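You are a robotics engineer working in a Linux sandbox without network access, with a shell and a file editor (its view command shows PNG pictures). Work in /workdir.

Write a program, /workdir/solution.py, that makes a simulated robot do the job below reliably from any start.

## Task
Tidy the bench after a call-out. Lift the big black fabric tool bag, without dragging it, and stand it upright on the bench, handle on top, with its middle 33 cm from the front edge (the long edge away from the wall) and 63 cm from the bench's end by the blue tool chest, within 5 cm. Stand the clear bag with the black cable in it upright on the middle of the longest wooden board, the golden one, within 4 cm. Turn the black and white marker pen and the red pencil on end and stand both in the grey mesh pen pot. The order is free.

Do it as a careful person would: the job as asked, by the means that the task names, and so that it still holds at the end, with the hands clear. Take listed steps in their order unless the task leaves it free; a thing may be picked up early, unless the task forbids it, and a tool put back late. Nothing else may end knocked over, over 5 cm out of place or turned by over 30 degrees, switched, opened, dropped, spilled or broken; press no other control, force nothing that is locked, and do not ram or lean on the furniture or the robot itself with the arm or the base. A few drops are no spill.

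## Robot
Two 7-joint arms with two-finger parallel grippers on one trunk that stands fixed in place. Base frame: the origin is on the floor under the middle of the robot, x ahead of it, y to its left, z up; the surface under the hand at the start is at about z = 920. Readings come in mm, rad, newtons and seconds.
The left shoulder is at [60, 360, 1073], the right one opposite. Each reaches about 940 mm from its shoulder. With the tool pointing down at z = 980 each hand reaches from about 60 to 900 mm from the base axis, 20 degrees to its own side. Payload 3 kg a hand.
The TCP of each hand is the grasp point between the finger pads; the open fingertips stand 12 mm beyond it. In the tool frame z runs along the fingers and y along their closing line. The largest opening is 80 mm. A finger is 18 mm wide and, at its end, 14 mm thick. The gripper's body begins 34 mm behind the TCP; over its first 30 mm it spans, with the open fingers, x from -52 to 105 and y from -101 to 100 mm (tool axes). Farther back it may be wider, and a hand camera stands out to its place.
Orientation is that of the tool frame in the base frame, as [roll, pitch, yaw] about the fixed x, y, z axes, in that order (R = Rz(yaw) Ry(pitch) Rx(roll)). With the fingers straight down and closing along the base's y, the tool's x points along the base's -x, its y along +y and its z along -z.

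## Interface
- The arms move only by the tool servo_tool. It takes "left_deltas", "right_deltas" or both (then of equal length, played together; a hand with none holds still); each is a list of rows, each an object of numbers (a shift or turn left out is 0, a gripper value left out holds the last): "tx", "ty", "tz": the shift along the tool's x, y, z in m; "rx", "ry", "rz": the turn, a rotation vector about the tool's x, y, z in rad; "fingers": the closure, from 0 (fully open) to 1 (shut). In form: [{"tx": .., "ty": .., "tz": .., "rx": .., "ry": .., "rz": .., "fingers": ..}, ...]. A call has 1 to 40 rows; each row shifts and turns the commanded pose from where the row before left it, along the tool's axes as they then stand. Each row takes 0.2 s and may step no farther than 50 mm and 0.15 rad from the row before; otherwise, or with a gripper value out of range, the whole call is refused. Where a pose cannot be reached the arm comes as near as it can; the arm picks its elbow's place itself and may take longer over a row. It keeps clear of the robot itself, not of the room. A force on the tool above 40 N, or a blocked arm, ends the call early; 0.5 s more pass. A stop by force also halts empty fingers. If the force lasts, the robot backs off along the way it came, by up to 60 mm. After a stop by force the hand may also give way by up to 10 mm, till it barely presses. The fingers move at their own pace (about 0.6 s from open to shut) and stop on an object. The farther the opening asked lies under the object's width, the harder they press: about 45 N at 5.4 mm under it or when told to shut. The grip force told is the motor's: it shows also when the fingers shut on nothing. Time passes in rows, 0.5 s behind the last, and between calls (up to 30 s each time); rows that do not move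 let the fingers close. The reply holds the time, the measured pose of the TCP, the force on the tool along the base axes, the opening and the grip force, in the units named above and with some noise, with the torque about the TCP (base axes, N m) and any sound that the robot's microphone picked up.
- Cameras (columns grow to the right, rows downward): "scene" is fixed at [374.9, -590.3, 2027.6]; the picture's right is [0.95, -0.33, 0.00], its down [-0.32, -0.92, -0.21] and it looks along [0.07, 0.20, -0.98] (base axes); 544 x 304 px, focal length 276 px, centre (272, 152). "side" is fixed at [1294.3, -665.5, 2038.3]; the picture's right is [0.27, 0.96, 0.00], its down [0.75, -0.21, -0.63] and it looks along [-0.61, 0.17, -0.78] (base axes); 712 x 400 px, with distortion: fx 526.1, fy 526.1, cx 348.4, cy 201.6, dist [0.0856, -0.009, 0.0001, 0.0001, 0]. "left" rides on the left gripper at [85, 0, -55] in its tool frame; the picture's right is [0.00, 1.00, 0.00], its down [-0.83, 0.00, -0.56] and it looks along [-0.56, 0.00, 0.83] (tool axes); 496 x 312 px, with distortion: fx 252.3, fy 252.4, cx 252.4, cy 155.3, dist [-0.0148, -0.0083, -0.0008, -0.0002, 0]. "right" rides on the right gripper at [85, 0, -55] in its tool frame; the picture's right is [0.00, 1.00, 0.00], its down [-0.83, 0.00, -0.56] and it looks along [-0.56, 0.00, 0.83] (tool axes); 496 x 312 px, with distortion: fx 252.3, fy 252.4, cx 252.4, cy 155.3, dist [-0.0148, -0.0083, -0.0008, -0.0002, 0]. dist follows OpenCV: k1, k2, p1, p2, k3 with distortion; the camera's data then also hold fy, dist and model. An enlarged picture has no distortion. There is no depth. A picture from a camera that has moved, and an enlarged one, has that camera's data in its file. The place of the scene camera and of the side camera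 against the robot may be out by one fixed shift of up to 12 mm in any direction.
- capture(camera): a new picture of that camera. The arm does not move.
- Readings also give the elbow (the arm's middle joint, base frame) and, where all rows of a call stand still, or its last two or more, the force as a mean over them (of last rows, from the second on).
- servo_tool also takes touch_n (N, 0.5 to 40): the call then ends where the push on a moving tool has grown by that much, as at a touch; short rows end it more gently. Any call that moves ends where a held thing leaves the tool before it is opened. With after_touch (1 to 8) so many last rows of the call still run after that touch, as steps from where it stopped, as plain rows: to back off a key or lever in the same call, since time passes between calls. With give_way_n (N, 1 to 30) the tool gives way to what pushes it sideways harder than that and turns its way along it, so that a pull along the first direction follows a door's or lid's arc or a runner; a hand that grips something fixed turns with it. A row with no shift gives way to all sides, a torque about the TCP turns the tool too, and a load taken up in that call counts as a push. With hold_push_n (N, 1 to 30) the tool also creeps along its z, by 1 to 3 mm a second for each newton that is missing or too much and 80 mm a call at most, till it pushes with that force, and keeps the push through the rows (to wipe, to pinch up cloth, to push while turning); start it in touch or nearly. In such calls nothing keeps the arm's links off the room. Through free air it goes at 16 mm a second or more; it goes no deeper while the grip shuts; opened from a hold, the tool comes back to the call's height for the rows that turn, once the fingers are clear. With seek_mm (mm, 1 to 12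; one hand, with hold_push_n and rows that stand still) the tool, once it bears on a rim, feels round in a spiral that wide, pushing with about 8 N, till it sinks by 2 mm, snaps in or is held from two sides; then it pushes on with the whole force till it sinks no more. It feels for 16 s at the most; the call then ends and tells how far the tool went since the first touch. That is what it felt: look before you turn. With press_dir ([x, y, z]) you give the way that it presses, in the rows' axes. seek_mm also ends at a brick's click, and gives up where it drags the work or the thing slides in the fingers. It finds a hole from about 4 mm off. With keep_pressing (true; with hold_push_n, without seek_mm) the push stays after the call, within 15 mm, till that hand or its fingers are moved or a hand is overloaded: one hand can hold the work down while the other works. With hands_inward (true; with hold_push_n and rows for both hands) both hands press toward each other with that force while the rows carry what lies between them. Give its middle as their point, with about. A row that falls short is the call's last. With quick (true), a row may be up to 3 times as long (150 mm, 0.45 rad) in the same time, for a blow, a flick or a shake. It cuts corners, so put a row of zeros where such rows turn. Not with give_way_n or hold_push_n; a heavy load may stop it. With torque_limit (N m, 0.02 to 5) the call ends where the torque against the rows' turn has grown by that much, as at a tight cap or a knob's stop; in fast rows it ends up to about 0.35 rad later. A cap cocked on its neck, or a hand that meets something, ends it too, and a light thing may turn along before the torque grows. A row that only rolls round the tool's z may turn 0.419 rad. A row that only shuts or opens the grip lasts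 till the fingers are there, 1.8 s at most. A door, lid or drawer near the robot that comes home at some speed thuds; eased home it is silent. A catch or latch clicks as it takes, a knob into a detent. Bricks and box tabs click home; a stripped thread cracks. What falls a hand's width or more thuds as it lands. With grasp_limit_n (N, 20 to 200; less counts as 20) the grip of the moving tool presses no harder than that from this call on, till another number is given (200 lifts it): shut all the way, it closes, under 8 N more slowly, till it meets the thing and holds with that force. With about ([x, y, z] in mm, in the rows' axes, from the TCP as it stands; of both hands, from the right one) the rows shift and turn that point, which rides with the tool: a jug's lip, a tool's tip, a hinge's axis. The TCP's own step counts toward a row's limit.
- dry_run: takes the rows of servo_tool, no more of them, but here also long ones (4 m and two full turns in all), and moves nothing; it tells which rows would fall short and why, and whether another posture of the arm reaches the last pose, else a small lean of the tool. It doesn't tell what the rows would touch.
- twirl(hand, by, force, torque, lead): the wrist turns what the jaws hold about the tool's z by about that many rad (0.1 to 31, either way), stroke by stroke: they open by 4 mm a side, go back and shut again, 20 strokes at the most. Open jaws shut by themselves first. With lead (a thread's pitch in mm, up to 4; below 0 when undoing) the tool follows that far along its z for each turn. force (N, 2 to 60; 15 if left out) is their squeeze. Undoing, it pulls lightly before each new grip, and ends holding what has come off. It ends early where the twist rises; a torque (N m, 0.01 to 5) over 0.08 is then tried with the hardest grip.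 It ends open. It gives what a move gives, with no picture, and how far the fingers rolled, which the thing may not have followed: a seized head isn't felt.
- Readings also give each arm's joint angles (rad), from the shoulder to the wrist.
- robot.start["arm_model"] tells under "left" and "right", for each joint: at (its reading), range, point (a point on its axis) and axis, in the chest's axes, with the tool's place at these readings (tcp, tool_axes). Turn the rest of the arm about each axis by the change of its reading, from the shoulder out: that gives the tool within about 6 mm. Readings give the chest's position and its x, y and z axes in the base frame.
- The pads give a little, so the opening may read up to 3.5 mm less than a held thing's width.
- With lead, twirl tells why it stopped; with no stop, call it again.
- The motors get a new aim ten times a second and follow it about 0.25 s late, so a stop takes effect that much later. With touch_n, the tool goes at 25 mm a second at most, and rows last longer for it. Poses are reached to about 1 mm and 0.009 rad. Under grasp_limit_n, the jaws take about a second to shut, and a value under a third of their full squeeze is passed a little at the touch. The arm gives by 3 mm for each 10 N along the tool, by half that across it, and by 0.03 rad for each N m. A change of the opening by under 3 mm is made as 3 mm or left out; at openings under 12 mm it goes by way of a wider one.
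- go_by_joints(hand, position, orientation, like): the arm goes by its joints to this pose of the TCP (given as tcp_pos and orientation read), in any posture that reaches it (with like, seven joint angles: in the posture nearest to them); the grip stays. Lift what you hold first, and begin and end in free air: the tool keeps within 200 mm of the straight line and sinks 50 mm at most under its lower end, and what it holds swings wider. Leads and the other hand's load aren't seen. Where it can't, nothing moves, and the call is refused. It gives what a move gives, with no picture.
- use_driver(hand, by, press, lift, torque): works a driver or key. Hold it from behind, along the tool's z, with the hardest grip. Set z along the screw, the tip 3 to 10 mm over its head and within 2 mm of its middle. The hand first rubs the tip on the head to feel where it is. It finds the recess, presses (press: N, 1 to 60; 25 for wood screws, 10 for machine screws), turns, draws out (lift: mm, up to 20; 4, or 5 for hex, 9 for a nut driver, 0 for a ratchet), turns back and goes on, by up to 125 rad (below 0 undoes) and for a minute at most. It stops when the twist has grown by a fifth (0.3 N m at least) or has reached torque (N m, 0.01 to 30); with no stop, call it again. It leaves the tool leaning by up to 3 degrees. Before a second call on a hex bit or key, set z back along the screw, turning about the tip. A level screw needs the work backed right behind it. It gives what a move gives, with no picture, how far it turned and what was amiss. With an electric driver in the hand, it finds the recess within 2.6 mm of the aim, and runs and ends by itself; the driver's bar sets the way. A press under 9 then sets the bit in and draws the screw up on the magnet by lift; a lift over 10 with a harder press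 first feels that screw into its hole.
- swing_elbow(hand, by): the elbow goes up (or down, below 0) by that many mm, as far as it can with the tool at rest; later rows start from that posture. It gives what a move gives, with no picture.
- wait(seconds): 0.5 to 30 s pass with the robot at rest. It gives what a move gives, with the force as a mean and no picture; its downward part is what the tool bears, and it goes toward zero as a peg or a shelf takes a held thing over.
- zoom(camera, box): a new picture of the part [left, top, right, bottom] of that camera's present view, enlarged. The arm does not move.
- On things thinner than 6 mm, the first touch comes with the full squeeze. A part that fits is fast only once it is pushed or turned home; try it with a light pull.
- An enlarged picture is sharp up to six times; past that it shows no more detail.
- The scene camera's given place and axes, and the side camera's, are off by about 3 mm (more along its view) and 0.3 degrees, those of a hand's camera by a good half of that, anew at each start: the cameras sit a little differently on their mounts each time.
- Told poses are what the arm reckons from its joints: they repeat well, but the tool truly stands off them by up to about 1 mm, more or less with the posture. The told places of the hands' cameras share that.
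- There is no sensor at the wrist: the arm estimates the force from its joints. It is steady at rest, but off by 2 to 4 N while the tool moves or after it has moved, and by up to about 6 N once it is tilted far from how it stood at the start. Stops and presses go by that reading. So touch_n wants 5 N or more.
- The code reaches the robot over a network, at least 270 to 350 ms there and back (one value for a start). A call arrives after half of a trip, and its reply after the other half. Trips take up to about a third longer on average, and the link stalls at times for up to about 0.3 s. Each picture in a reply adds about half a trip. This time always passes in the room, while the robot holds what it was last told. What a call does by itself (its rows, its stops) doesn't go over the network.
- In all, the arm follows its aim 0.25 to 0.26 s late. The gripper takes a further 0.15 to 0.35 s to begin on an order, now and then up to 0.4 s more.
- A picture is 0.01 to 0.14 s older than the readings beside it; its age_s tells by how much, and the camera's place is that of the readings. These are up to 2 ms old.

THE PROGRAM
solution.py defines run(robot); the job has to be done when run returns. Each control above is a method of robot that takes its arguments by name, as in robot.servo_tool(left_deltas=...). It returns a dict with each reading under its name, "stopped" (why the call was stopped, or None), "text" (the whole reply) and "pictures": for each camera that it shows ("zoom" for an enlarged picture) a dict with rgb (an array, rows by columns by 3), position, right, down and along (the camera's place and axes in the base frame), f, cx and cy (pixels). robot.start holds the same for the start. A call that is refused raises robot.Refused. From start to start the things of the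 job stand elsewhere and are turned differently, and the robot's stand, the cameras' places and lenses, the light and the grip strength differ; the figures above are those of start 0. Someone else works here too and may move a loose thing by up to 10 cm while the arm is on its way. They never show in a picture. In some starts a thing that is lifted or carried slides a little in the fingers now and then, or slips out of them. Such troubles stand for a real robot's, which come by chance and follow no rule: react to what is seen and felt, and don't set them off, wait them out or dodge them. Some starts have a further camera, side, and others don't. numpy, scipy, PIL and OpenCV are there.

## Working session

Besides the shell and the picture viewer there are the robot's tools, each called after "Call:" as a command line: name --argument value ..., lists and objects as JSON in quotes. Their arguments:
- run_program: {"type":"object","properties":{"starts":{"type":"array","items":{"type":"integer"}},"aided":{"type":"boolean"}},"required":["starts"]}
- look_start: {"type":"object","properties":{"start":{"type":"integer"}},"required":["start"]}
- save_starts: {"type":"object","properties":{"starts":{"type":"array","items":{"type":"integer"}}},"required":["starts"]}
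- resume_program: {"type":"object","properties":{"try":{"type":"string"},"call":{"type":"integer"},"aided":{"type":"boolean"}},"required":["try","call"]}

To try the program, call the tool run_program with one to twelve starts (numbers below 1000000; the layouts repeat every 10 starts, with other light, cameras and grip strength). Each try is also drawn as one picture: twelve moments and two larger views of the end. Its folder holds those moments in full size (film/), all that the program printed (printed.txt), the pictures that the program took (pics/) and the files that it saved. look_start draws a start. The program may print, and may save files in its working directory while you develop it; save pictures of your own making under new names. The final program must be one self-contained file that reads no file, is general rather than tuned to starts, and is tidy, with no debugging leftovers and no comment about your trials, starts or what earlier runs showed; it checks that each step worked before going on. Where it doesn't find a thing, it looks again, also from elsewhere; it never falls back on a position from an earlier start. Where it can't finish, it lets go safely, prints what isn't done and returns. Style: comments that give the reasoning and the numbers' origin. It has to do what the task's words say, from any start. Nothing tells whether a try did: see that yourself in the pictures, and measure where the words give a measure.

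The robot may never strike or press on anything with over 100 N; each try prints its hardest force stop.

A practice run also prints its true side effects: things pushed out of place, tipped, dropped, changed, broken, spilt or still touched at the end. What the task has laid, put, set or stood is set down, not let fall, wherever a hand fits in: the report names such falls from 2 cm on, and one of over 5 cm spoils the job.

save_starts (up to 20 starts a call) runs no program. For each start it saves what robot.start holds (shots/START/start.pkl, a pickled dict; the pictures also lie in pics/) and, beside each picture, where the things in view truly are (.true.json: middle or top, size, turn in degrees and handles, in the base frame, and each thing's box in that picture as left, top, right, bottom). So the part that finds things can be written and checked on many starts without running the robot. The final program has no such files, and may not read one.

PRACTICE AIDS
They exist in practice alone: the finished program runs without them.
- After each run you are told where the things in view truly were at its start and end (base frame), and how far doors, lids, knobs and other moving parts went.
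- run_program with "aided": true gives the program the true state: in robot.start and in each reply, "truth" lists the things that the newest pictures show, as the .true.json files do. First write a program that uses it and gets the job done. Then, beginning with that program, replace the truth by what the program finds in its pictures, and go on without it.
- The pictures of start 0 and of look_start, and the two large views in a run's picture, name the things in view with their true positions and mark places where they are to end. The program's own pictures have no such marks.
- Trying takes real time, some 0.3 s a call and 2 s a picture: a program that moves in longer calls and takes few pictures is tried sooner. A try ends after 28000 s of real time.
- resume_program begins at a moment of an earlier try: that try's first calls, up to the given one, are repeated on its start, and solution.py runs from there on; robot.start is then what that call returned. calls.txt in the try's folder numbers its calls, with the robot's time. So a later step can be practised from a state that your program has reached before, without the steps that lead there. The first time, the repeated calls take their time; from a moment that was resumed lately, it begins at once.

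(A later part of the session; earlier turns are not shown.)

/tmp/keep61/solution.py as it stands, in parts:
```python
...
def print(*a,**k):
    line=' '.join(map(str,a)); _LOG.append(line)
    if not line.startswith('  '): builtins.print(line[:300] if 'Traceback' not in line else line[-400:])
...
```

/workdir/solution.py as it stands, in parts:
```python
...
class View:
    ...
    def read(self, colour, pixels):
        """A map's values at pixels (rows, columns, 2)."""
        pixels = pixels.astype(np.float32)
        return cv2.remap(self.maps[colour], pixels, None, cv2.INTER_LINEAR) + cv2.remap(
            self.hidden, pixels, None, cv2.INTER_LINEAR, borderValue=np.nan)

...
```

```bash
cd /workdir && sed -n 860,1340p solution.py
```

```text
    rough = [refined(look, replace(place, yaw=place.yaw + turn, tilt=lean), views, 12, 6)
             for turn, lean in product(np.radians(np.arange(0, 360, 30)), look.leans)]
    best = by_score(refined(look, each, views, 5, tilting=True) for each in by_score(rough)[:4])[0]
    likely = 0.4 < np.linalg.norm(best.tilt) / np.max(look.leans) < 2
    return best if likely and best.score > place.score + 0.04 else place


def pen_in_pot(name, pot, views):
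    """The foot and the top of the pen as it stands in the pot, if it does; and the agreement."""
    length, radius = PENS[name]
    room = POT_RADIUS - radius

    def ends(rows):
        """Rows give where the pen's axis meets the pot's floor and where it passes the rim."""
        low, high = (np.column_stack([offset * room / np.maximum(np.linalg.norm(offset, axis=1, keepdims=True), room),
                                      np.full(len(rows), height)]) + pot.foot
                     for offset, height in ((rows[:, :2], POT_FLOOR), (rows[:, 2:], POT_HEIGHT)))
        return low, low + length * unit(high - low)

    def frames_of(rows):
        low, top = ends(rows)
        x = unit(top - low)
        y = unit(np.cross(x, [1, 0, 0]))
        frames = np.tile(np.eye(4), (len(rows), 1, 1))
        frames[:, :3] = np.stack([x, y, np.cross(x, y), (low + top) / 2 - radius * np.cross(x, y)], -1)
        return frames

    spots = [spot[:2] for spot in grid((room, room), room / 4).reshape(-1, 3) if np.linalg.norm(spot) < 1.1 * room]
    rows = np.array([np.concatenate(pair) for pair in product(spots[::2], spots)])
    fits = [fitted(parts, views, frames_of, row, (1, 1, 1, 1), 4, 1) for parts in LOOKS_IN_POT[name]
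            for row in rows[np.argsort(-agreement(parts, frames_of(rows), views, 8.0, 32))[:4]]]
    row, score = max(fits, key=lambda found: found[1])
    return tuple(end[0] for end in ends(row[None])), score


def edge_agreement(views, starts, runs, outward, band):
    """How much of an edge of the bench the views show, for lines from starts (number, 3) along runs.

    Only a camera above the bench sees the top's own edge; from outside, the frame below it shows.
    """
    points = starts[:, None] + np.linspace(0, 1, 50)[:, None] * runs[:, None]
    total, seen = np.zeros((2, len(points)))
    for view in views:
        steps = sum(side * view.read("grey", view.project(points + side * share * band * outward[:, None])[0])
                    for side, share in product((1, -1), (0.35, 1.0))) / 2
        weight = (((view.position - starts) * outward).sum(1) < 20) * view.focus[0] / view.project(points)[1].T
        total += np.nansum(weight * np.tanh(steps / 0.5).T, 0)
        seen += (weight * np.isfinite(steps).T).sum(0)
    return total / (seen + 5)


def front_edge(views, bag):
    """The bench as far as its front edge tells, with the corner put abreast of the bag; and the agreement.

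    The front edge is the straight step from wood to floor that runs between the bag and the robot.
    """
    def benches(rows):
        inward = heading(rows[:, 0])
        return bag - rows[:, 1:] * inward, inward, np.cross(inward, UP)

    def score(rows, step):
        abreast, inward, along = benches(rows)
        between_them = (abreast * inward).sum(1) > 50
        return between_them * edge_agreement(views, abreast - 400 * along, 800 * along, -inward, 2 * step + 2)

    rows = np.array(list(product(bearing(bag) + np.radians(np.arange(-90, 90, 2)), np.arange(80.0, 600, 10))))
    best, height = climb(score, rows[np.argmax(score(rows, 7))], (1 / 400, 1), 6, 1)
    return Bench(*(each[0] for each in benches(best[None]))), height


def bench_end(views, bench):
    """The bench with its corner at the free end, on the left, where the tool chest stands; and the agreement."""
    def score(rows, step):
        corners, inward = np.column_stack([rows[:, :2], np.full(len(rows), BENCH_Z)]), heading(rows[:, 2])
        along = np.cross(inward, UP)
        # Clutter hides the end's back part, so only its front third is used.
        return (edge_agreement(views, corners + 10 * inward, 320 * inward, -along, 2 * step + 3)
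                + edge_agreement(views, corners + 10 * along, 1200 * along, -inward, 2 * step + 3))

    corners = bench.corner - np.arange(-100, 1500, 8)[:, None] * bench.along
    inward, along = (np.tile(way, (len(corners), 1)) for way in (bench.inward, bench.along))
    ends = edge_agreement(views, corners + 10 * inward, 320 * inward, -along, 14)
    (x, y, yaw), _ = climb(score, [*corners[np.argmax(ends), :2], bearing(bench.inward)], (1, 1, 1 / 700), 4, 0.5)
    return Bench(np.array([x, y, BENCH_Z]), heading(yaw), heading(yaw - np.pi / 2)), float(ends.max())


class Layout:
    """What is known of the bench and the things on it."""

    def __init__(self):
        self.bench = None
        self.places = {}        # bag, pouch, board, pot, and the pens that lie on the bench
        self.potted = {}        # the pens that stand in the pot: (foot, top)

    def put(self, name, place):
        """Gives a thing a new place; the pot takes the pens in it along."""
        if name == "pot" and name in self.places:
            shift = place.foot - self.places[name].foot
            self.potted = {pen: (low + shift, top + shift) for pen, (low, top) in self.potted.items()}
        self.places[name] = place

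    def supposing(self, **places):
        """A copy with these things in other places."""
        layout = copy(self)
        layout.places = dict(self.places, **places)
        return layout

    def ground(self, name, point):
        """The point on the bench, or on the board, that the named thing would stand on there."""
        on_board = name != "board" and "board" in self.places and self.blocks_of(
            "board", self.places["board"])[0].distance(level(point) + BENCH_Z * UP) < 0
        return level(point) + (BENCH_Z + BOARD_HEIGHT * on_board) * UP

    def blocks(self, without=(), floor=-20.0):
        """The room that is taken. The bench counts as floor mm high: more to keep over unknown clutter."""
        blocks = [Block(np.zeros(3), 0.0, (5000, 5000), BENCH_Z + floor)]
        if self.bench:
            # Bottles and tins stand along the wall, the tallest 280 mm high.
            blocks.append(Block(self.bench.point(1750, 0), bearing(self.bench.inward), (1000, 3000), BENCH_Z + 290))
        for name, place in self.places.items():
            if name not in without:
                blocks += self.blocks_of(name, place)
        return blocks

    def blocks_of(self, name, place):
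        foot, yaw, z = place.foot, place.yaw, place.foot[2]
        if name == "bag":
            # It narrows towards the top.
            return [Block(foot, yaw, BAG_HALF, z + 130), Block(foot, yaw, (125, 105), z + BAG_BODY_HEIGHT),
                    Block(foot, yaw, (90, 65), z + BAG_HEIGHT)]
        if name == "pouch":
            reach = POUCH_HEIGHT / 2 * abs(np.sin(place.tilt[0]))
            return [Block(foot, yaw, (POUCH_HALF[0] + reach, POUCH_HALF[1]), z + POUCH_HEIGHT)]
        if name == "board":
            return [Block(foot, yaw, BOARD_HALF, z + BOARD_HEIGHT)]
        if name == "pot":
            blocks = [Block(foot, 0.0, (0, 0), z + POT_HEIGHT, POT_RADIUS)]
            for low, top in self.potted.values():
                blocks += [Block(point, 0.0, (0, 0), point[2] + 3, 10) for point in np.linspace(low, top, 8)[5:]]
            return blocks
        length, radius = PENS[name]
        return [Block(foot, yaw, (length / 2, radius), z + 2 * radius)]


def box_points(half, heights):
    """Points at most 30 mm apart all over a footprint, at each of these heights."""
    xs, ys = (np.linspace(-size, size, int(size / 15) + 2) for size in half)
    return np.array(list(product(xs, ys, heights)))


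def swept(frames):
    """Frames close together on the straight lines through these."""
    return np.array([frames[0]] + [frame for a, b in zip(frames, frames[1:]) for frame in between(a, b, 20, 0.15)])


def swept_room(frames, points, blocks):
    """The least room that points of a carried thing have while its frame goes through these frames."""
    return float(clearance(carried(swept(frames), points), 0.0, blocks).min())


def best_merit(plans):
    return max((plan.merit for plan in plans), default=-np.inf)


def best_of_hands(body, options, blocks, opening):
    return sorted((plan for hand in HANDS for plan in body.plans(hand, options(hand), blocks, opening)),
                  key=lambda plan: -plan.merit)


BAG_CLEARANCE = 24.0        # the lowest edge is carried this high: over the boards, and no higher
BAG_OPENING = 44.0          # room for the handle, with the inner finger clear of the zip
BAG_ADVANCE = 54.0          # as it is set down, it rolls this far towards its handle's side


def bag_path(place, goal, grasp, detour):
    """The key frames of the tool and of the bag, from its place to the goal, given the grasp in the bag's frame.

    Pulled straight up, the bag would swing under its handle and so be dragged. The hand therefore
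    rises inward and tips with it, such that the bag's middle goes straight up.
    """
    def hanging(foot, yaw):
        return Place(foot, yaw, (0.0, BAG_HANG), BAG_STANCE)

    tipped, landing = hanging(place.foot, place.yaw), hanging(goal.foot - BAG_ADVANCE * goal.frame[:3, 1], goal.yaw)
    midway = hanging((place.foot + landing.foot) / 2 + detour, (place.yaw + goal.yaw) / 2)
    bag = [*frames_at(np.linspace(place.row, tipped.row, 4), place.foot[2], BAG_STANCE),
           *(shifted(each.frame, BAG_CLEARANCE * UP) for each in (tipped, midway, landing)), landing.frame, goal.frame]
    tool = [frame @ grasp for frame in bag]
    hover = shifted(tool[0], -80 * tool[0][:3, 2])
    away = shifted(tool[-1], -70 * tool[-1][:3, 2])
    return [hover] + tool + [away], bag


def bag_goal(bench):
    """A pale board lies 30 mm behind the spot asked for, and a brush would touch the bag's corner.

    So the bag is stood 16 mm forward and 16 mm away from the end: half of what the task allows.
    """
    return bench.point(BAG_FROM_FRONT - 16, BAG_FROM_END + 16)


def bag_aside(body, layout, name):
    """The free spot nearest to its goal where the bag would not hem this pen in, or None."""
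    others = [block for block in layout.blocks(without=["bag"]) if block.top > BENCH_Z]
    for along, inward in product(range(60, 600, 60), (10, -50, -110)):
        spot = bag_goal(layout.bench) + along * layout.bench.along + inward * layout.bench.inward
        aside = Place(spot, bearing(layout.bench.inward))
        if (swept_room([aside.frame], box_points(BAG_HALF, [0]), others) > 15
                and best_merit(pen_plans(body, layout.supposing(bag=aside), name)) > 0.5):
            return spot
    return None


def bag_plans(body, layout, spot):
    """Plans for standing the bag on this spot, square to the bench."""
    place, bench = layout.places["bag"], layout.bench
    tall = [block for block in layout.blocks(without=["bag"]) if block.top > BENCH_Z + BAG_CLEARANCE]
    flat = [block for name in ("board", *PENS) if name in layout.places
            for block in layout.blocks_of(name, layout.places[name])]
    outline = np.vstack([box_points(BAG_HALF, [0]), box_points((125, 105), [130])])
    begins_with = min(swept_room([place.frame], outline, tall), 25)
    square = place.yaw + wrap(bearing(bench.inward) - place.yaw, np.pi / 2)
    carries = []
    for quarters, swerve in product((0, 1, -1, 2, -2), (0, 70)):
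        goal, detour = Place(spot, square + quarters * np.pi / 2), -swerve * bench.inward
        room = swept_room(bag_path(place, goal, np.eye(4), detour)[1], outline, tall)
        footing = float(clearance(carried(goal.frame, box_points(BAG_HALF, [0])), 0.0, flat))
        # The outline is a box round a crumpled shape, so as a last resort it may overlap other things a little.
        tight = room < min(begins_with - 3, 8) or footing < 0
        if min(room, footing) > -20:
            cost = 0.15 * abs(quarters) + swerve / 700 + max(begins_with - room, 0) / 40 + 0.7 * tight
            carries.append((cost, goal, detour))
    options = []
    # The fingers come down square to the handle's flats; the hand may lean along the bar for more reach.
    for lean, side, (cost, goal, detour) in product((0, 15, -15, 30, -30), (1, -1), carries):
        grasp = turned(pose(HANDLE, -UP, np.array([side, 0.0, 0.0])), [0, 1, 0], np.radians(lean), HANDLE)
        options.append((cost + abs(lean) / 200, bag_path(place, goal, grasp, detour)[0], goal))
    return best_of_hands(body, lambda hand: options, layout.blocks(without=["bag"], floor=150), BAG_OPENING)


POUCH_CLEARANCE = 10.0      # it is tall and narrow and would not stay upright after much of a fall
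POUCH_PINCH = 33.0          # this far under its top it is 72 mm thick, which leaves each open finger 4 mm
POUCH_SQUEEZE = 4.5         # this much under its thickness gives the full grip, and follows a slide of 8 mm
POUCH_BERTH = 70.0          # what is this near to its middle counts as under it
CLUTTER_FROM_FRONT = 468.0  # from here inward small things lie about, as low as the boards


def pouch_footing(layout, feet):
    """For points on the pouch's way: the height that it has to clear, and whether it could be stood there."""
    bench = layout.bench
    low = [block for block in layout.blocks(without=["pouch"], floor=0) if block.top <= BENCH_Z + BOARD_HEIGHT]
    clutter = bench.point(CLUTTER_FROM_FRONT + 500, 0)
    low.append(Block(clutter, bearing(bench.inward), (500, 3000), BENCH_Z + BOARD_HEIGHT))
    height = np.max([np.where(block.distance(level(feet)) < POUCH_BERTH, block.top, 0) for block in low], 0)
    on_board = layout.blocks_of("board", layout.places["board"])[0].distance(level(feet)) < -30
    return height, on_board | (height == BENCH_Z)


def pouch_legs(layout, frames, grasp):
    """The tool's way through these frames with the pouch as low as can be, in legs that end where it could be stood."""
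    way = frames[:1] + [frame for a, b in zip(frames, frames[1:]) for frame in between(a, b, 8, 0.05)]
    feet = (np.array(way) @ np.linalg.inv(grasp))[:, :3, 3]
    legs = [[]]
    for frame, foot, height, firm in zip(way, feet, *pouch_footing(layout, feet)):
        legs[-1].append(shifted(frame, (height + POUCH_CLEARANCE - foot[2]) * UP))
        if firm and len(legs[-1]) >= 3:
            legs.append([])
    return [np.array(leg) for leg in legs if leg]


def pouch_path(place, goal, grasp, via):
    """The key frames of the tool and of the pouch, from its place to the goal, given the grasp in its frame."""
    share = gap(place.foot, via) / (gap(place.foot, via) + gap(via, goal.foot) + 1e-6)
    midway = upright(via, place.yaw + np.clip(share, 0.3, 0.7) * (goal.yaw - place.yaw))
    pouch = [place.frame] + [shifted(frame, (goal.foot[2] + POUCH_CLEARANCE - frame[2, 3]) * UP)
                             for frame in (upright(place.foot, place.yaw), midway, goal.frame)] + [goal.frame]
    tool = [frame @ grasp for frame in pouch]
    # The last look is taken from above, along the pouch's width.
    out = heading(place.yaw) * np.sign(grasp[0, 0])
    hover = pose(place.foot + (POUCH_HEIGHT + 85) * UP + 45 * out, -UP - 0.2 * out, out)
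    near = shifted(tool[0], -(POUCH_PINCH + 12) / abs(grasp[2, 2]) * tool[0][:3, 2])
    away = shifted(tool[-1], -90 * tool[-1][:3, 2])
    return [hover, near] + tool + [away], pouch


def pouch_grasp(lean, side):
    """A grasp across the pouch's thickness; with lean > 0 the hand leans over to its camera's side.

    On a wedge only the pads' lowest points bear, and the pouch can swing about them: so they
    are put right above its middle. They go as deep as they can: should it slip, its top stays between them.
    """
    # The palm is 46 mm behind those points, and reaches 11 mm farther to the side.
    pinch = (POUCH_HEIGHT - min(POUCH_PINCH, 46 * np.cos(lean) - 11 * abs(np.sin(lean)) - 3)) * UP
    x = np.array([side, 0.0, 0.0])
    grasp = pose(pinch + PAD_REACH * UP - np.sign(lean) * PAD_HALF_WIDTH * x, -UP, x)
    return turned(grasp, [0, side, 0], lean, pinch)


def pouch_vias(layout):
    """Costs and turning points of ways to the board, cheapest first: short, and with firm footing for most of it."""
    start, end = layout.places["pouch"].foot, layout.places["board"].foot
    vias = (start + end) / 2 + grid((200, 200), 40).reshape(-1, 3)
    costs = np.zeros(len(vias))
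    for point in (start, end):
        firm = pouch_footing(layout, np.linspace(point, vias, 25))[1]
        costs += np.linalg.norm(level(vias - point), axis=1) * (1 + 2 * (1 - firm.mean(0))) / 1500
    return [(costs[at] - costs.min(), vias[at]) for at in np.argsort(costs) if layout.bench.depth(vias[at]) > 70]


def pouch_carries(layout, middle):
    """Cost, turn and turning point of ways that take the pouch to the board's middle, clear of the tall things."""
    place, vias, carries = layout.places["pouch"], pouch_vias(layout), []
    board = layout.blocks_of("board", layout.places["board"])[0]
    tall = [block for block in layout.blocks(without=["pouch"]) if block.top > BENCH_Z + BOARD_HEIGHT]
    outline = box_points(POUCH_HALF, [0, 120])
    needed = min(swept_room([place.frame], outline, tall) - 3, 20)
    for turn in np.radians(np.arange(-160, 161, 20)):
        for cost, via in vias:
            frames = pouch_path(place, Place(middle, place.yaw + turn), pouch_grasp(0.0, 1), via)[1]
            if swept_room(frames, outline, tall) > needed:
                # It best passes over the board's edge face first, since the fingers keep it from tipping
                # only that way. What counts is how far one end of its base is out while the other is in.
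                ends = board.distance(level(carried(swept(frames), [(-40, 0, 0), (40, 0, 0)])))
                overhang = np.where(ends.min(1) < 0, ends.max(1), 0).max()
                carries.append((cost + abs(turn) / 30 + 0.3 * (overhang / 70) ** 2 - 0.15, turn, via))
                break
    return carries


def pouch_plans(body, layout):
    place, board = layout.places["pouch"], layout.places["board"]
    middle = board.foot + BOARD_HEIGHT * UP
    carries = pouch_carries(layout, middle)

    def options(hand):
        found = []
        # For more reach the hand may lean, and stop a little short of the board's middle.
        homeward = unit(level(body.arms[hand].shoulder - board.foot))
        for (cost, turn, via), short, lean, side in product(carries, (0, 15), (0, 15, 25, 35, 42, -15, -25), (1, -1)):
            goal, grasp = Place(middle + short * homeward, place.yaw + turn), pouch_grasp(np.radians(lean), side)
            hover, near, *rest = pouch_path(place, goal, grasp, via)[0]
            cost += short / 100 + (lean / 70) ** 2 + 0.05 * (lean < 0)
            found.append((cost, [hover, near, *rest], grasp))
            if lean > 15:
                # Where the arm cannot get above the pouch, it is looked at along the fingers' way in.
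                found.append((cost + 0.2, [shifted(near, -70 * near[:3, 2]), near, *rest], grasp))
        return found

    return best_of_hands(body, options, layout.blocks(without=["pouch"], floor=120), FULL_OPENING)


PEN_OPENING = {"marker": 44.0, "pencil": 34.0}
PEN_WIDTH = {"marker": (13.0, 22.0), "pencil": (3.5, 10.0)}     # what the opening may read on it
PEN_OVERHANG = {"marker": 21.0, "pencil": 28.0}     # beyond the pads; the fingers then stay above the pot's rim
PEN_LIFT = 150.0                                    # from this high the camera sees as far as a pen may be moved
PEN_LEAN = np.radians(10)                           # a pen is stood leaning away from the hand
# Cost, slant (degrees) and side of the grasps; any more slant would put the hand's body on the bench.
PEN_GRASPS = [(0.0, 35, 1), (0.15, 22, 1), (0.2, 45, 1), (0.3, 20, -1), (0.35, 10, 1), (0.35, 8, -1), (0.45, -5, -1)]


def pen_grasp(name, slant, side, farther):
    """A grasp near the pen's -x end, in the frame of the lying pen, with the pads' corners 1 mm off the bench.

    The hand leans over that end by slant, so that it comes to the pot from above once the pen is on end.
    Its camera is over the pen (side 1) or beyond the end (side -1).
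    """
    height = PAD_REACH * np.cos(slant) + PAD_HALF_WIDTH * abs(np.sin(slant)) + 1.0
    return pose(np.array([PEN_OVERHANG[name] + farther - PENS[name][0] / 2, 0.0, height]),
                np.array([np.sin(slant), 0, -np.cos(slant)]), np.array([side, 0.0, 0.0]))


def pen_pick_path(place, end, grasp):
    """The tool's key frames for picking up a lying pen; with end 1 the grasp counts from its other end."""
    tool = upright(place.foot, place.yaw + end * np.pi) @ grasp
    return [shifted(tool, PEN_LIFT * UP), tool, shifted(tool, PEN_LIFT * UP)]


def pen_stand_path(name, pot, grasp, yaw, spot, side):
    """The tool's key frames for standing the held pen in the pot with its foot at spot, leaning towards yaw."""
    length, radius = PENS[name]
    ahead = heading(yaw)
    pen = pose(pot.foot + POT_FLOOR * UP + spot, -ahead * np.cos(PEN_LEAN) + UP * np.sin(PEN_LEAN), -UP)
    tool = pen @ shifted(grasp, [-length / 2, 0, -radius])
    above = shifted(tool, (POT_HEIGHT + 50) * UP)
    # The pot is looked at from one side, for the held pen hides the middle of the picture.
    back = -np.sign(grasp[0, 0]) * ahead
    look = pose(pot.foot + (POT_HEIGHT + length + 55) * UP + 45 * back + side * np.cross(UP, ahead), -UP, back)
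    away = shifted(tool, -60 * tool[:3, 2])
    return [look, above, tool, away, shifted(away, 110 * UP)]


def pen_spot(name, layout, yaw):
    """Where in the pot the pen's foot goes, and the room that the pen has on its way down there."""
    ahead, radius = heading(yaw), PENS[name][1]
    lean = (POT_HEIGHT - POT_FLOOR) * np.tan(PEN_LEAN)
    spots = np.array([(x, y, 0.0) for x, y in product(np.arange(-24, 25, 3.0), repeat=2)])
    # It comes straight down, so it takes up a strip from its foot to where it will pass the rim.
    strips = spots[:, None] + np.linspace(0, lean, 4)[:, None] * ahead
    room = (POT_RADIUS - 3 - radius - np.linalg.norm(strips, axis=-1)).min(1)
    for other, (low, top) in layout.potted.items():
        shadow = level(np.linspace(low, top, 20) - layout.places["pot"].foot)
        apart = np.linalg.norm(strips[:, :, None] - shadow, axis=-1).min((1, 2))
        room = np.minimum(room, apart - radius - PENS[other][1] + 4)
    return spots[np.argmax(room)], room.max()


def pen_stand_plans(body, layout, name, hand, grasp):
    pot, balls = layout.blocks_of("pot", layout.places["pot"]), hand_balls(PEN_OPENING[name])
    options = []
    for yaw in np.radians(np.arange(0, 360, 15)):
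        spot, room = pen_spot(name, layout, yaw)
        for side in (75, -75):
            frames = pen_stand_path(name, layout.places["pot"], grasp, yaw, spot, side)
            if clearance(carried(frames[2], balls[:, :3]), balls[:, 3], pot[:1]) > 2:
                options.append((max(14 - room, 0) / 30, frames, None))
    # The hand is meant to come near the pot's rim, so the pot counts as lower when plans are rated.
    for block in pot:
        block.top -= 18
    return body.plans(hand, options, layout.blocks(without=[name, "pot"], floor=50) + pot, PEN_OPENING[name])


def pen_plans(body, layout, name):
    """Plans for picking up a pen, each with a grasp that also lets that hand stand it in the pot."""
    lying = layout.places[name]
    options = []
    # The pencil is long enough to be held farther from its end.
    for end, (cost, slant, side), farther in product((0, 1), PEN_GRASPS, (0, 25) if name == "pencil" else (0,)):
        grasp = pen_grasp(name, np.radians(slant), side, farther)
        options.append((cost + farther / 200, pen_pick_path(lying, end, grasp), (end, grasp, None)))
    picks = [plan for hand in HANDS for plan in
             body.plans(hand, options, layout.blocks(without=[name], floor=-22), PEN_OPENING[name])]
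    plans, stands = [], {}
    for plan in sorted(picks, key=lambda plan: -plan.merit):
        key = plan.hand, plan.detail[1].tobytes()
        if key not in stands:
            if len(stands) >= 3 and any(plan.merit < better.merit + 0.1 for better in plans):
                continue
            stands[key] = pen_stand_plans(body, layout, name, plan.hand, plan.detail[1])
        merits = [stand.merit - 0.03 * np.linalg.norm(stand.first - plan.last) for stand in stands[key]]
        if merits:
            plan.merit -= max(0.9 - max(merits), 0)
            plans.append(plan)
    return plans


def pen_shift_goals(body, layout, name):
    """Free places near a lying pen, the roomiest first."""
    lying, (length, radius) = layout.places[name], PENS[name]
    others = [block for block in layout.blocks(without=[name]) if block.top > BENCH_Z]
    outline, lifted = box_points((length / 2, radius), [0]), shifted(lying.frame, PEN_LIFT * UP)
    needed = min(swept_room([lifted], outline, others) - 3, 10)
    goals = []
    for shift, turn in product(grid((180, 180), 60).reshape(-1, 3), np.radians([0, 45, -45, 90, -90])):
        goal = Place(level(lying.foot + shift) + BENCH_Z * UP, lying.yaw + turn)
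        points = carried(goal.frame, outline)
        depths = layout.bench.depth(points)
        if (40 < depths.min() and depths.max() < CLUTTER_FROM_FRONT - 40 and clearance(points, 0.0, others) > 30
                and swept_room([lifted, shifted(goal.frame, PEN_LIFT * UP)], outline, others) > needed):
            # What counts is the room at the height of the hand's body.
            room = float(clearance(points + 110 * UP, 0.0, others + [arm.column for arm in body.arms.values()]))
            goals.append((np.linalg.norm(shift) / 1000 + abs(turn) / 15 - min(room, 180) / 300, goal))
    return [goal for _, goal in sorted(goals, key=lambda pair: pair[0])]


def pen_shift_plans(body, layout, name):
    """Plans for taking a pen anywhere along its length, and laying it where it can then be taken by its end."""
    options, to_middle = [], PENS[name][0] / 2 - PEN_OVERHANG[name]
    for goal in pen_shift_goals(body, layout, name)[:24:3]:
        merit = best_merit(pen_plans(body, layout.supposing(**{name: goal}), name))
        if merit < 0.3:
            continue
        for end, slant, side, farther in product((0, 1), (0, 20, 40), (1, -1), (0, to_middle / 2, to_middle)):
            grasp = pen_grasp(name, np.radians(slant), side, farther)
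            path = pen_pick_path(layout.places[name], end, grasp) + pen_pick_path(goal, end, grasp)
            # It counts for 0.7 less than the plan that it makes room for, since the pen is handled twice.
            options.append((0.7 + (1 - merit) + 0.1 * (side < 0), path, (end, grasp, goal)))
    return best_of_hands(body, lambda hand: options, layout.blocks(without=[name], floor=-22), PEN_OPENING[name])


def camera_pose(target, side, tilt, distance, spin=0.0):
    """The tool's frame when its camera looks at the target from the bearing side, tilt off the vertical.
```

```bash
cd /workdir && sed -n 1340,1892p solution.py
```

```text
    """The tool's frame when its camera looks at the target from the bearing side, tilt off the vertical.

    With no spin the fingers point as steeply down as they can; spin turns the picture about its middle.
    """
    along = -np.cos(tilt) * UP - np.sin(tilt) * heading(side)
    down = np.sin(tilt) * UP - np.cos(tilt) * heading(side)
    frame = pose(np.zeros(3), np.cos(CAMERA_SLANT) * along - np.sin(CAMERA_SLANT) * down, -along)
    frame = turned(frame, along, spin, np.zeros(3))
    return shifted(frame, target - distance * along - frame[:3, :3] @ CAMERA_IN_TOOL)


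def view_plans(body, layout, name, target, sides, tilt, distance):
    """Plans for looking at the named thing from one of these sides; flatter and from farther off if need be."""
    hiding = [block for block in layout.blocks(without=[name]) if block.top > BENCH_Z + 50]
    options = []
    for side, (flatter, farther) in product(sides, ((0, 1), (-0.25, 1), (0.2, 1.3), (0.4, 1.7))):
        sight = np.cos(tilt + flatter) * UP + np.sin(tilt + flatter) * heading(side)
        # What stands in the line of sight, before the thing or behind it, takes away from its outline.
        line = target + np.linspace((BENCH_Z - target[2]) / sight[2], distance, 20)[:, None] * sight
        cost = max(60 - clearance(line, 0.0, hiding), 0) / 200 + abs(flatter) / 2 + (farther - 1) / 2
        options += [(cost + abs(spin) / 15, [camera_pose(target, side, tilt + flatter, distance * farther, spin)], side)
                    for spin in np.radians([0, 60, -60, 120, -120, 180])]
    plans = best_of_hands(body, lambda hand: options, layout.blocks(floor=BAG_HEIGHT), FULL_OPENING)
    # The arm that is out is preferred, for a change of arms takes time.
    return [replace(plan, merit=plan.merit - 0.1 * (plan.hand in body.parked)) for plan in plans]


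def fan_plans(body, hand, outward):
    """Plans for an overview from 530 mm above the bench, turned outward from straight ahead by this angle."""
    yaw = outward if hand == "left" else -outward
    target = level(body.arms[hand].shoulder) + 560 * heading(yaw) + BENCH_Z * UP
    options = [(0.0, [camera_pose(target, yaw + np.pi, np.radians(24), 580)], None)]
    return body.plans(hand, options, [], FULL_OPENING)


class Eyes:
    """Finds the bench and the things on it, and keeps the layout up to date."""

    def __init__(self, body, layout):
        self.body, self.layout = body, layout
        self.cameras = list(body.robot.start["pictures"])
        self.overview = []      # views of all the bench; they are dropped when something has moved

    def picture(self, camera):
        picture = self.body.robot.capture(camera=camera)["pictures"][camera]
        return View(picture, self.body.opening(camera) if camera in HANDS else None)

    def unhidden(self, name, views):
        """The views without what the other tall things take up in them."""
        hulls = []
        for other, place in self.layout.places.items():
            if other != name and other in ("bag", "pouch", "pot"):
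                corners = LOOKS[other].corners
                hulls.append(carried(place.frame, corners + 0.15 * (corners - corners.mean(0))))
        return [view.without(hulls) for view in views]

    def look_at(self, name, target, count, tilt, distance, sides=np.radians(np.arange(0, 360, 30))):
        """Up to count views of the target, from sides that lie well apart."""
        views = []
        while len(views) < count:
            plan = self.body.begin(
                lambda: view_plans(self.body, self.layout, name, target, sides, np.radians(tilt), distance))
            if plan is None:
                break
            views.append(self.picture(plan.hand))
            sides = [side for side in sides if abs(wrap(side - plan.detail)) > 1.0]
        return views

    def survey(self):
        """Takes a new overview: by all cameras while the arms are parked, and then a fan of views by each hand."""
        for hand in sorted(HANDS, key=lambda hand: -abs(self.body.frame(hand)[1, 3])):
            self.body.parking[hand] = fan_plans(self.body, hand, np.radians(75))[0].first
            self.body.park(hand)
        self.overview = [self.picture(camera) for camera in self.cameras]
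        for hand, outward in product(HANDS, np.radians([25, -25])):
            if self.body.begin(lambda: fan_plans(self.body, hand, outward)):
                self.overview.append(self.picture(hand))

    def sweep(self):
        """Adds views from right above the work area to the overview, for what hides behind the bag."""
        for from_end, from_front in product((450, 750, 1050, 1350), (150, 500)):
            self.overview += self.look_at(None, self.layout.bench.point(from_front, from_end), 1, 15, 480)

    def find_bench(self):
        """Measures the front edge and the end. The bag is the thing to start from: big, and black on the wood."""
        self.survey()
        in_reach = Block(np.array([620.0, 0.0, BENCH_Z]), 0.0, (500, 1100), BENCH_Z + BAG_HEIGHT)
        for bag in search(LOOKS["bag"], self.overview, in_reach):
            self.layout.places["bag"] = bag
            bench, agreed = front_edge(self.unhidden(None, self.overview), bag.foot)
            if agreed > 0.2:
                break
        else:
            raise Trouble("the bench's front edge is not to be seen")
        for looks in range(4):
            bench, agreed = bench_end([view for view in self.unhidden(None, self.overview) if view.on_hand], bench)
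            if agreed > 0.4 and looks:
                self.layout.bench = bench
                return
            # A close look at the corner; where none was seen, farther and farther to the left.
            from_end = 60 if agreed > 0.4 else -bench.corner @ bench.along - 500 - 300 * looks
            self.overview += self.look_at(None, bench.point(150, from_end), 1, 25, 520, [bearing(bench.along)])
        raise Trouble("the bench's end is not to be seen")

    def examine(self, name, guess, extra=0):
        """Looks closely at the guess; if the thing is there, it goes into the layout, and the views are returned."""
        look = LOOKS[name]
        count, tilt, distance = look.close
        middle = guess.foot + look.corners[:, 2].max() / 2 * UP
        whole = self.look_at(name, middle, count + extra, tilt, distance)
        if self.overview:
            self.overview += whole
        views, pot = self.unhidden(name, whole), self.layout.places.get("pot")
        for fit in search(look, views, guess.surroundings)[:1] if views else []:
            ground = self.layout.ground(name, fit.foot)
            if ground[2] != fit.foot[2]:
                fit = best_turn(look, Place(ground, fit.yaw), views)
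            if look.leans:
                fit = upright_or_leaning(look, fit, views)
            # From one side, a pen that stands in the pot looks much like one that lies beside it.
            if name in PENS and pot and gap(fit.foot, pot.foot) < 200 and pen_in_pot(name, pot, whole)[1] > fit.score:
                break
            if fit.score >= look.enough:
                self.layout.put(name, fit)
                return views
        return None

    def find_again(self, name):
        """Looks closely where a thing was last; if it is not there, it is struck from the layout."""
        if name not in self.layout.places:
            return None
        # It may have been moved between two of the views, so a second set is taken.
        for extra in (0, 1):
            views = self.examine(name, self.layout.places[name], extra)
            if views:
                return views
        del self.layout.places[name]
        self.overview = []
        return None

    def find_anywhere(self, name):
        """Looks closely at the likeliest places, in ever more views of the bench."""
        for more_views in (None if self.overview else self.survey, self.sweep):
            if more_views:
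                more_views()
            for guess in search(LOOKS[name], self.unhidden(name, self.overview), self.layout.bench.work_area):
                views = self.examine(name, guess)
                if views:
                    return views
        self.overview = []
        raise NoWay(f"the {name} is not to be seen")

    def find_in_pot(self, name):
        """Returns whether this pen stands in the pot, and if so, notes how."""
        views = self.find_again("pot") or self.find_anywhere("pot")
        pot = self.layout.places["pot"]
        ends, agreed = pen_in_pot(name, pot, views)
        if agreed < ENOUGH_IN_POT:
            # It may point right at the camera, so it is looked for from lower down, too.
            views = self.look_at("pot", pot.foot + POT_HEIGHT * UP, 3, 45, 350)
            ends, agreed = pen_in_pot(name, pot, self.unhidden("pot", views))
        self.layout.potted.pop(name, None)
        if agreed >= ENOUGH_IN_POT:
            self.layout.potted[name] = ends
        return name in self.layout.potted

    def locate(self, name):
        """Brings a thing's entry in the layout up to date. A pen may lie on the bench or stand in the pot."""
        if name in self.layout.potted:
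            found = self.find_in_pot(name)
        else:
            # Once things have moved, a pen that is missing may well have slipped into the pot.
            found = self.find_again(name) or (name in PENS and not self.overview and self.find_in_pot(name))
        if not found:
            self.find_anywhere(name)

    def glance(self, hand, name):
        """Where one picture shows a thing, at or near its known place; None if it does not show it."""
        look, last = LOOKS[name], self.layout.places[name]
        held = [centre + side * radius * way for *centre, radius in self.body.load[hand]
                for side, way in product((1, -1), np.eye(3))]
        view = self.picture(hand).without([carried(self.body.frame(hand), held)] if held else [])
        views = self.unhidden(name, [view])
        seen = refined(look, last, views, 4)
        # Someone else may have moved it by up to 100 mm.
        for other in search(look, views, last.surroundings):
            if 12 < gap(other.foot, last.foot) < 125 and other.score > max(seen.score + 0.04, look.enough):
                seen = other
        # The hand hides a part of it, so less is asked of a thing that is where it was.
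        return seen if seen.score >= 0.7 * look.enough else None


class Job:
    """The four steps. Each is checked afterwards, and may be tried again from whatever state it has left."""

    def __init__(self, robot):
        self.layout = Layout()
        self.body = Body(robot, self.layout)
        self.eyes = Eyes(self.body, self.layout)
        self.unsure = set(LOOKS)        # the things that have to be looked at before their places are used
        self.least_merit = 0.3          # poorer plans wait for the second round, in case another step makes room
        self.board_doubted = False

    # ---- what the steps share

    def make_sure(self, *names):
        for name in names:
            if name in self.unsure:
                self.eyes.locate(name)
                self.unsure.discard(name)

    def begin(self, name, planner):
        """Takes a hand to the start of the planner's best plan."""
        plan = self.body.begin(planner)
        if plan is None:
            raise NoWay(f"no way to handle the {name} was found")
        self.body.tried.append(plan)
        self.body.glide(plan.hand, plan.frames[:1])
        return plan

    def good(self, plans):
        return [plan for plan in plans if plan.merit >= self.least_merit]

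    def last_look(self, hand, name):
        """Checks that nobody has moved a thing since it was placed, and returns its place as seen now."""
        known, seen = self.layout.places[name], self.eyes.glance(hand, name)
        if seen is None or gap(seen.foot, known.foot) > 12 or abs(wrap(seen.yaw - known.yaw)) > 0.25:
            raise Trouble(f"the {name} is no longer where it was seen")
        return seen

    def take(self, hand, name, least, most, opening=0, force=60):
        """Shuts the fingers, and checks by their opening that they have the right thing."""
        width = self.body.grip(hand, opening, grasp_limit_n=force)
        if not least < width < most:
            raise Trouble(f"the fingers shut to {width:.0f} mm, which is not the {name}")
        self.body.holding = hand
        return width

    def release(self, hand, opening, away):
        """Opens the fingers and draws them off towards the frame away, without taking anything along."""
        body = self.body
        body.holding, body.load[hand] = None, np.empty((0, 4))
        body.grip(hand, opening)
        for _ in range(5):
            start = body.frame(hand)
            if not body.feel(hand, [shifted(start, 35 * unit((away - start)[:3, 3]))], step=5, touch_n=8):
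                body.feel(hand, [away], step=12)
                return
            # Something has caught on a finger: go back, give way to the side, and open wider.
            body.feel(hand, [shifted(start, 6 * unit(level(body.force(hand)) + 1e-6))], step=3)
            body.grip(hand, min(body.opening(hand) + 12, FULL_OPENING))
        raise Caught(f"the {hand} hand is caught")

    # ---- the tool bag

    def move_bag(self, spot):
        body = self.body
        self.make_sure("bag")
        plan = self.begin("bag", lambda: self.good(bag_plans(body, self.layout, spot)))
        hand, (hover, hold, *lifting, midway, over, _, standing, away) = plan.hand, plan.frames
        body.grip(hand, BAG_OPENING)
        self.last_look(hand, "bag")
        tare = body.force(hand)
        try:
            body.glide(hand, [shifted(hold, -35 * hold[:3, 2])], step=10, touch_n=10)
            body.glide(hand, [hold], step=4, touch_n=10)
            self.take(hand, "bag's handle", HANDLE_THICKNESS - 5, HANDLE_THICKNESS + 5)
            body.glide(hand, lifting, step=4, turn=0.03)
            weight = body.weigh(hand) + tare[2]
            if abs(weight - BAG_WEIGHT) > 9:
                raise Trouble(f"the hand bears {weight:.0f} N, which is not the hanging bag")
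            body.glide(hand, [midway, over], step=8, turn=0.04)
            self.layout.places["bag"] = plan.detail
        finally:
            with suppress(Trouble):
                if body.holding and body.force(hand)[2] - tare[2] < -12:
                    self.stand_bag(hand, np.linalg.inv(over) @ standing, tare)
            frame = body.frame(hand)
            self.release(hand, BAG_OPENING + 10, shifted(frame, -70 * frame[:3, 2]))

    def stand_bag(self, hand, untipping, tare):
        """Sets the hanging bag down: on to its low edge, and then over on that edge till it stands flat.

        untipping turns the tool from how it carries the bag to how it holds it standing. The bag is soft,
        so the way is felt: the hand keeps half of the weight, and yields to the side.
        """
        body = self.body
        standing = body.frame(hand) @ untipping
        out = unit(level(standing[:3, 1])) * np.sign(body.frame(hand)[2, 1])
        # A slide in the fingers feels like a touch, too; but then the hand still bears all the weight.
        for _ in range(3):
            body.feel(hand, [shifted(body.frame(hand), -(BAG_CLEARANCE + 25) * UP)], step=1.4, touch_n=5)
            if tare[2] - body.force(hand)[2] < BAG_WEIGHT - 3:
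                break
        touched = body.frame(hand)[:3, 3]
        for _ in range(16):
            frame, force = body.frame(hand), body.force(hand) - tare
            height = frame[2, 3] - BENCH_Z
            flat = height < HANDLE[2] + 2 or (height < HANDLE[2] + 14 and force @ out < -4.5)
            if flat or (frame[:3, 3] - touched) @ out > 100:
                break
            # The handle goes round the edge, which is 295 mm from it.
            ahead = unit(height * out - np.sqrt(max(295 ** 2 - height ** 2, 90 ** 2)) * UP)
            step = (8 * ahead + np.clip(0.2 * (force[2] + BAG_WEIGHT / 2), -3, 3) * UP
                    + np.clip(0.5 * force @ out, -3, 3) * out)
            frame[:3, :3] = between(frame, standing, np.inf, 0.03)[0][:3, :3]
            step[2] = max(step[2], HANDLE[2] + 1 - height)
            if body.feel(hand, [shifted(frame, step)], step=4):
                break
        for _ in range(6):
            force = body.force(hand) - tare
            if -force[2] < 3 and abs(force @ out) < 4:
                break
            body.feel(hand, [shifted(body.frame(hand), 0.2 * force[2] * UP + 0.3 * (force @ out) * out)], step=2)

    # ---- the pouch

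    def take_pouch(self, hand, least):
        """Takes the wedge gently. The fingers stop just under its thickness, or they might shoot it out."""
        width = self.take(hand, "pouch", least, FULL_OPENING - 2, opening=least - POUCH_SQUEEZE, force=20)
        return self.body.grip(hand, width - POUCH_SQUEEZE)

    def move_pouch(self):
        body, layout = self.body, self.layout
        self.make_sure("board", "pouch")
        plan = self.begin("pouch", lambda: self.good(pouch_plans(body, layout)))
        hand, grasp, (_, near, hold, lifted, midway, over, _, _) = plan.hand, plan.detail, plan.frames

        def place_below():
            held = body.frame(hand) @ np.linalg.inv(grasp)
            return Place(layout.ground("pouch", held[:3, 3]), bearing(held[:3, 0]))

        def slide():
            """How far it has slid down in the fingers, told by the wedge's taper. The hand rises by as much."""
            return max(width - body.opening(hand), 0) / POUCH_TAPER

        self.last_look(hand, "pouch")
        escape = []     # after trouble, the way to where it can be stood
        try:
            body.glide(hand, [near], step=12, touch_n=8)
            self.last_look(hand, "pouch")
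            body.glide(hand, [hold], step=4, touch_n=6)
            width = self.take_pouch(hand, POUCH_TOP + 5)
            for leg in pouch_legs(layout, [lifted, midway, over], grasp):
                if slide() > POUCH_CLEARANCE / 2:
                    raise Trouble("the pouch is sliding out of the fingers")
                escape = [body.frame(hand)]
                body.glide(hand, shifted(leg, slide() * UP), step=10, turn=0.06)
                escape = []
            layout.places["pouch"] = place_below()
            # The pouch hides much of the board, so this glance may be mistaken, and is heeded only once.
            board = None if self.board_doubted else self.eyes.glance(hand, "board")
            if board and gap(board.foot, layout.places["board"].foot) > 30:
                self.board_doubted, escape = True, [midway, lifted]
                raise Trouble("the board is no longer where it was seen")
        finally:
            with suppress(Trouble):
                if escape and not body.holding and not pouch_footing(layout, place_below().foot)[1]:
                    # If it has not dropped all the way, it rests on an edge, and would topple if it were let go.
                    self.take_pouch(hand, width - POUCH_TAPER * (BOARD_HEIGHT + 3))
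                    reached = np.argmin([gap(frame[:3, 3], body.frame(hand)[:3, 3]) for frame in leg])
                    escape = shifted(leg[reached:], slide() * UP)
                if body.holding:
                    body.feel(hand, escape, step=10, turn=0.06)
                    body.feel(hand, [shifted(place_below().frame @ grasp, -6 * UP)], step=1.5, touch_n=5)
            layout.places["pouch"], frame = place_below(), body.frame(hand)
            self.release(hand, FULL_OPENING, shifted(frame, -90 * frame[:3, 2]))

    # ---- the pens

    def pot_pen(self, name):
        """Picks up a pen and stands it in the pot; or, if it lies too awkwardly, moves it or the bag aside."""
        body, layout = self.body, self.layout

        def planner():
            plans = pen_plans(body, layout, name)
            if self.least_merit < 0 and best_merit(plans) < 0:
                plans += pen_shift_plans(body, layout, name)
            return self.good(plans)

        self.make_sure("pot", name)
        spot = bag_aside(body, layout, name) if self.least_merit < 0 and not planner() else None
        if spot is not None:
            self.attempt(self.move_bag, spot)
            self.look_over("bag")
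            return
        plan = self.begin(name, planner)
        hand, (end, grasp, elsewhere) = plan.hand, plan.detail
        lying, grasp = self.pick_pen(hand, name, end, grasp)
        picked = body.posture(hand)
        if elsewhere:
            self.lay_pen(hand, name, elsewhere, end, grasp)
            return
        try:
            self.stand_pen(hand, name, grasp)
        except Trouble:
            if body.holding:
                self.attempt(body.travel, hand, picked)
            self.lay_pen(hand, name, lying, end, grasp)
            raise

    def pick_pen(self, hand, name, end, grasp):
        """Takes a pen from above, looking twice on the way down; returns where it lay, and how it is held."""
        body, layout = self.body, self.layout
        body.grip(hand, PEN_OPENING[name])
        try:
            for height, step in ((35, 15), (0, 2.5)):
                lying = layout.places[name] = self.last_look(hand, name)
                _, hold, lifted = pen_pick_path(lying, end, grasp)
                body.feel(hand, [shifted(hold, height * UP)], step=step, touch_n=8)
                if body.frame(hand)[2, 3] > hold[2, 3] + height + 3:
                    raise Trouble(f"the hand does not get down to the {name}")
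            self.take(hand, name, *PEN_WIDTH[name])
            grasp = grasp @ np.linalg.inv(hold) @ body.frame(hand)
            body.glide(hand, [lifted], step=12)
        except Trouble:
            self.release(hand, PEN_OPENING[name], shifted(body.frame(hand), 120 * UP))
            raise
        del layout.places[name]
        return lying, grasp

    def lay_pen(self, hand, name, place, end, grasp):
        """Lays the pen down there, if it is still in the hand, and lets go."""
        body, layout = self.body, self.layout
        hover, hold, _ = pen_pick_path(place, end, grasp)
        with suppress(Trouble):
            if body.holding:
                body.feel(hand, [hover], step=12, turn=0.06)
                body.feel(hand, [shifted(hold, 35 * UP)], step=12, touch_n=8)
                body.feel(hand, [hold], step=2.5, touch_n=8)
        below = place.foot + body.frame(hand)[:3, 3] - hold[:3, 3]
        layout.places[name] = Place(layout.ground(name, below), place.yaw)
        self.release(hand, PEN_OPENING[name], shifted(body.frame(hand), 100 * UP))

    def stand_pen(self, hand, name, grasp):
        """Stands the held pen in the pot."""
        body, layout = self.body, self.layout
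        length, radius = PENS[name]
        doubted = False
        for _ in range(4):
            axis = carried(np.linalg.inv(grasp), np.linspace((-length / 2, 0, radius), (length / 2, 0, radius), 8))
            body.load[hand] = np.column_stack([axis, np.full(len(axis), radius + 5)])
            plan = self.begin(name, lambda: pen_stand_plans(body, layout, name, hand, grasp))
            known, pot = layout.places["pot"], self.eyes.glance(hand, "pot")
            if pot is None:
                raise Trouble("the pot is no longer where it was seen")
            layout.put("pot", pot)
            if gap(pot.foot, known.foot) > 15:
                continue
            look, above, inside, away, up = shifted(plan.frames, pot.foot - known.foot)
            # With the fingers 180 mm above the bench the camera has the pot in view once more.
            half_in = shifted(inside, (BENCH_Z + 180 - inside[2, 3]) * UP)
            body.glide(hand, [above], step=15, turn=0.07)
            stopped = body.feel(hand, [half_in], step=5, touch_n=6)
            seen = pot if doubted else self.eyes.glance(hand, "pot")
            doubted = True
            if not stopped and seen and gap(seen.foot, pot.foot) < 20:
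                body.feel(hand, [shifted(inside, 14 * UP)], step=5, touch_n=6)
                body.feel(hand, [shifted(inside, -10 * UP)], step=1.5, touch_n=5)
                if body.frame(hand)[2, 3] < inside[2, 3] + 18 and body.opening(hand) > PEN_WIDTH[name][0]:
                    layout.potted[name] = tuple(carried(body.frame(hand), axis[[-1, 0]]))
                    self.release(hand, PEN_OPENING[name], away)
                    body.feel(hand, [up])
                    return
            body.glide(hand, [above], step=10)
        raise Trouble(f"the {name} does not go into the pot")

    # ---- the whole job

    def undone(self):
        """What is left to do, going by the last looks."""
        places, bench = self.layout.places, self.layout.bench

        def stands(name, goal, tolerance):
            return gap(places[name].foot, goal) < tolerance - SIGHT_ERROR and not any(places[name].tilt)

        done = set(self.layout.potted) - self.unsure
        if "bag" not in self.unsure and stands("bag", bench.point(BAG_FROM_FRONT, BAG_FROM_END), BAG_TOLERANCE):
            done.add("bag")
        if not {"pouch", "board"} & self.unsure and stands("pouch", places["board"].foot, POUCH_TOLERANCE):
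            done.add("pouch")
        return [name for name in ("bag", "pouch", *PENS) if name not in done]

    def order(self):
        """The bags go first, for they stand in the pens' way; but not if they would hem a pen in at their goals."""
        undone, bench, places = self.undone(), self.layout.bench, self.layout.places
        if self.unsure or not {"bag", "pouch"} & set(undone):
            return undone
        later = self.layout.supposing(bag=Place(bag_goal(bench), bearing(bench.inward)),
                                      pouch=Place(places["board"].foot + BOARD_HEIGHT * UP))
        early = [name for name in undone if name in PENS and best_merit(pen_plans(self.body, self.layout, name))
                 > best_merit(pen_plans(self.body, later, name)) + 0.3]
        return sorted(undone, key=lambda name: name not in early)

    def attempt(self, action, *arguments):
        """Runs an action, and returns the trouble that it met, if any."""
        try:
            action(*arguments)
        except Trouble as trouble:
            print(f"Trouble: {trouble}")
            return trouble
        return None

    def look_over(self, *names):
        """Looks at these things anew."""
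        self.unsure.update(names)
        for name in names:
            self.attempt(self.make_sure, name)

    def step(self, name):
        """Tries a step till the pictures show that it is done, four times at the most."""
        actions = {"bag": lambda: self.move_bag(bag_goal(self.layout.bench)), "pouch": self.move_pouch}
        for _ in range(4):
            trouble = self.attempt(actions.get(name, lambda: self.pot_pen(name)))
            for hand in HANDS:
                if self.body.opening(hand) < FULL_OPENING - 4:
                    self.body.grip(hand, FULL_OPENING)
            if isinstance(trouble, NoWay):
                return
            self.eyes.overview = []
            self.look_over(*{"bag": ["bag"], "pouch": ["board", "pouch"]}.get(
                name, [name] if name in self.layout.potted else ["pot", name]))
            if name not in self.undone() or name in self.unsure:
                return

    def work(self):
        for _ in range(3):
            if not self.attempt(self.eyes.find_bench):
                break
        else:
            return
        self.look_over(*LOOKS)
        for _ in range(3):
            for name in self.order():
                self.step(name)
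            self.least_merit = -np.inf
            # A later step, or someone else, may have undone an earlier one.
            self.look_over("bag", "board", "pouch", *PENS)
            if not self.undone():
                break
        for hand in HANDS:
            self.attempt(self.body.park, hand)


def run(robot):
    job = Job(robot)
    try:
        job.work()
    except Caught as trouble:
        print(f"Stopped: {trouble}")
    undone = job.undone()
    print(f"Not done: {', '.join(undone)}" if undone else "All is done.")
```

```bash
cd /workdir && awk 'length>120{print FILENAME": "FNR": "length}' solution.py; python - <<'E'
import ast,re,collections
src=open('solution.py').read()
tree=ast.parse(src)
defs=set()
for n in ast.walk(tree):
    if isinstance(n,(ast.FunctionDef,ast.ClassDef)): defs.add(n.name)
for n in tree.body:
    if isinstance(n,ast.Assign):
        for t in n.targets:
            for m in ast.walk(t):
                if isinstance(m,ast.Name): defs.add(m.id)
    if isinstance(n,(ast.Import,ast.ImportFrom)):
        for a in n.names: defs.add(a.asname or a.name)
uses=collections.Counter()
for n in ast.walk(tree):
    if isinstance(n,ast.Name) and isinstance(n.ctx,ast.Load): uses[n.id]+=1
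    if isinstance(n,ast.Attribute) and isinstance(n.ctx,ast.Load): uses[n.attr]+=1
print('unused:',[d for d in defs if not uses[d]])
# unused locals
for f in ast.walk(tree):
    if isinstance(f,ast.FunctionDef):
        st={n.id for n in ast.walk(f) if isinstance(n,ast.Name) and isinstance(n.ctx,ast.Store)}|{a.arg for a in f.args.args}
        ld={n.id for n in ast.walk(f) if isinstance(n,ast.Name) and isinstance(n.ctx,ast.Load)}
        u=st-ld-{'_','self'}
        if u: print(f.name,u)
print(re.findall(r'(?i).*(?:open\(|truth|trial|debug|start \d|pickle|imwrite).*',src))
E
python -m pyflakes solution.py 2>&1 | head
```

```text
unused: ['run', '__init__']
move_bag {'hover', 'away'}
stand_pen {'look'}
[]
python3.13: No module named pyflakes
```

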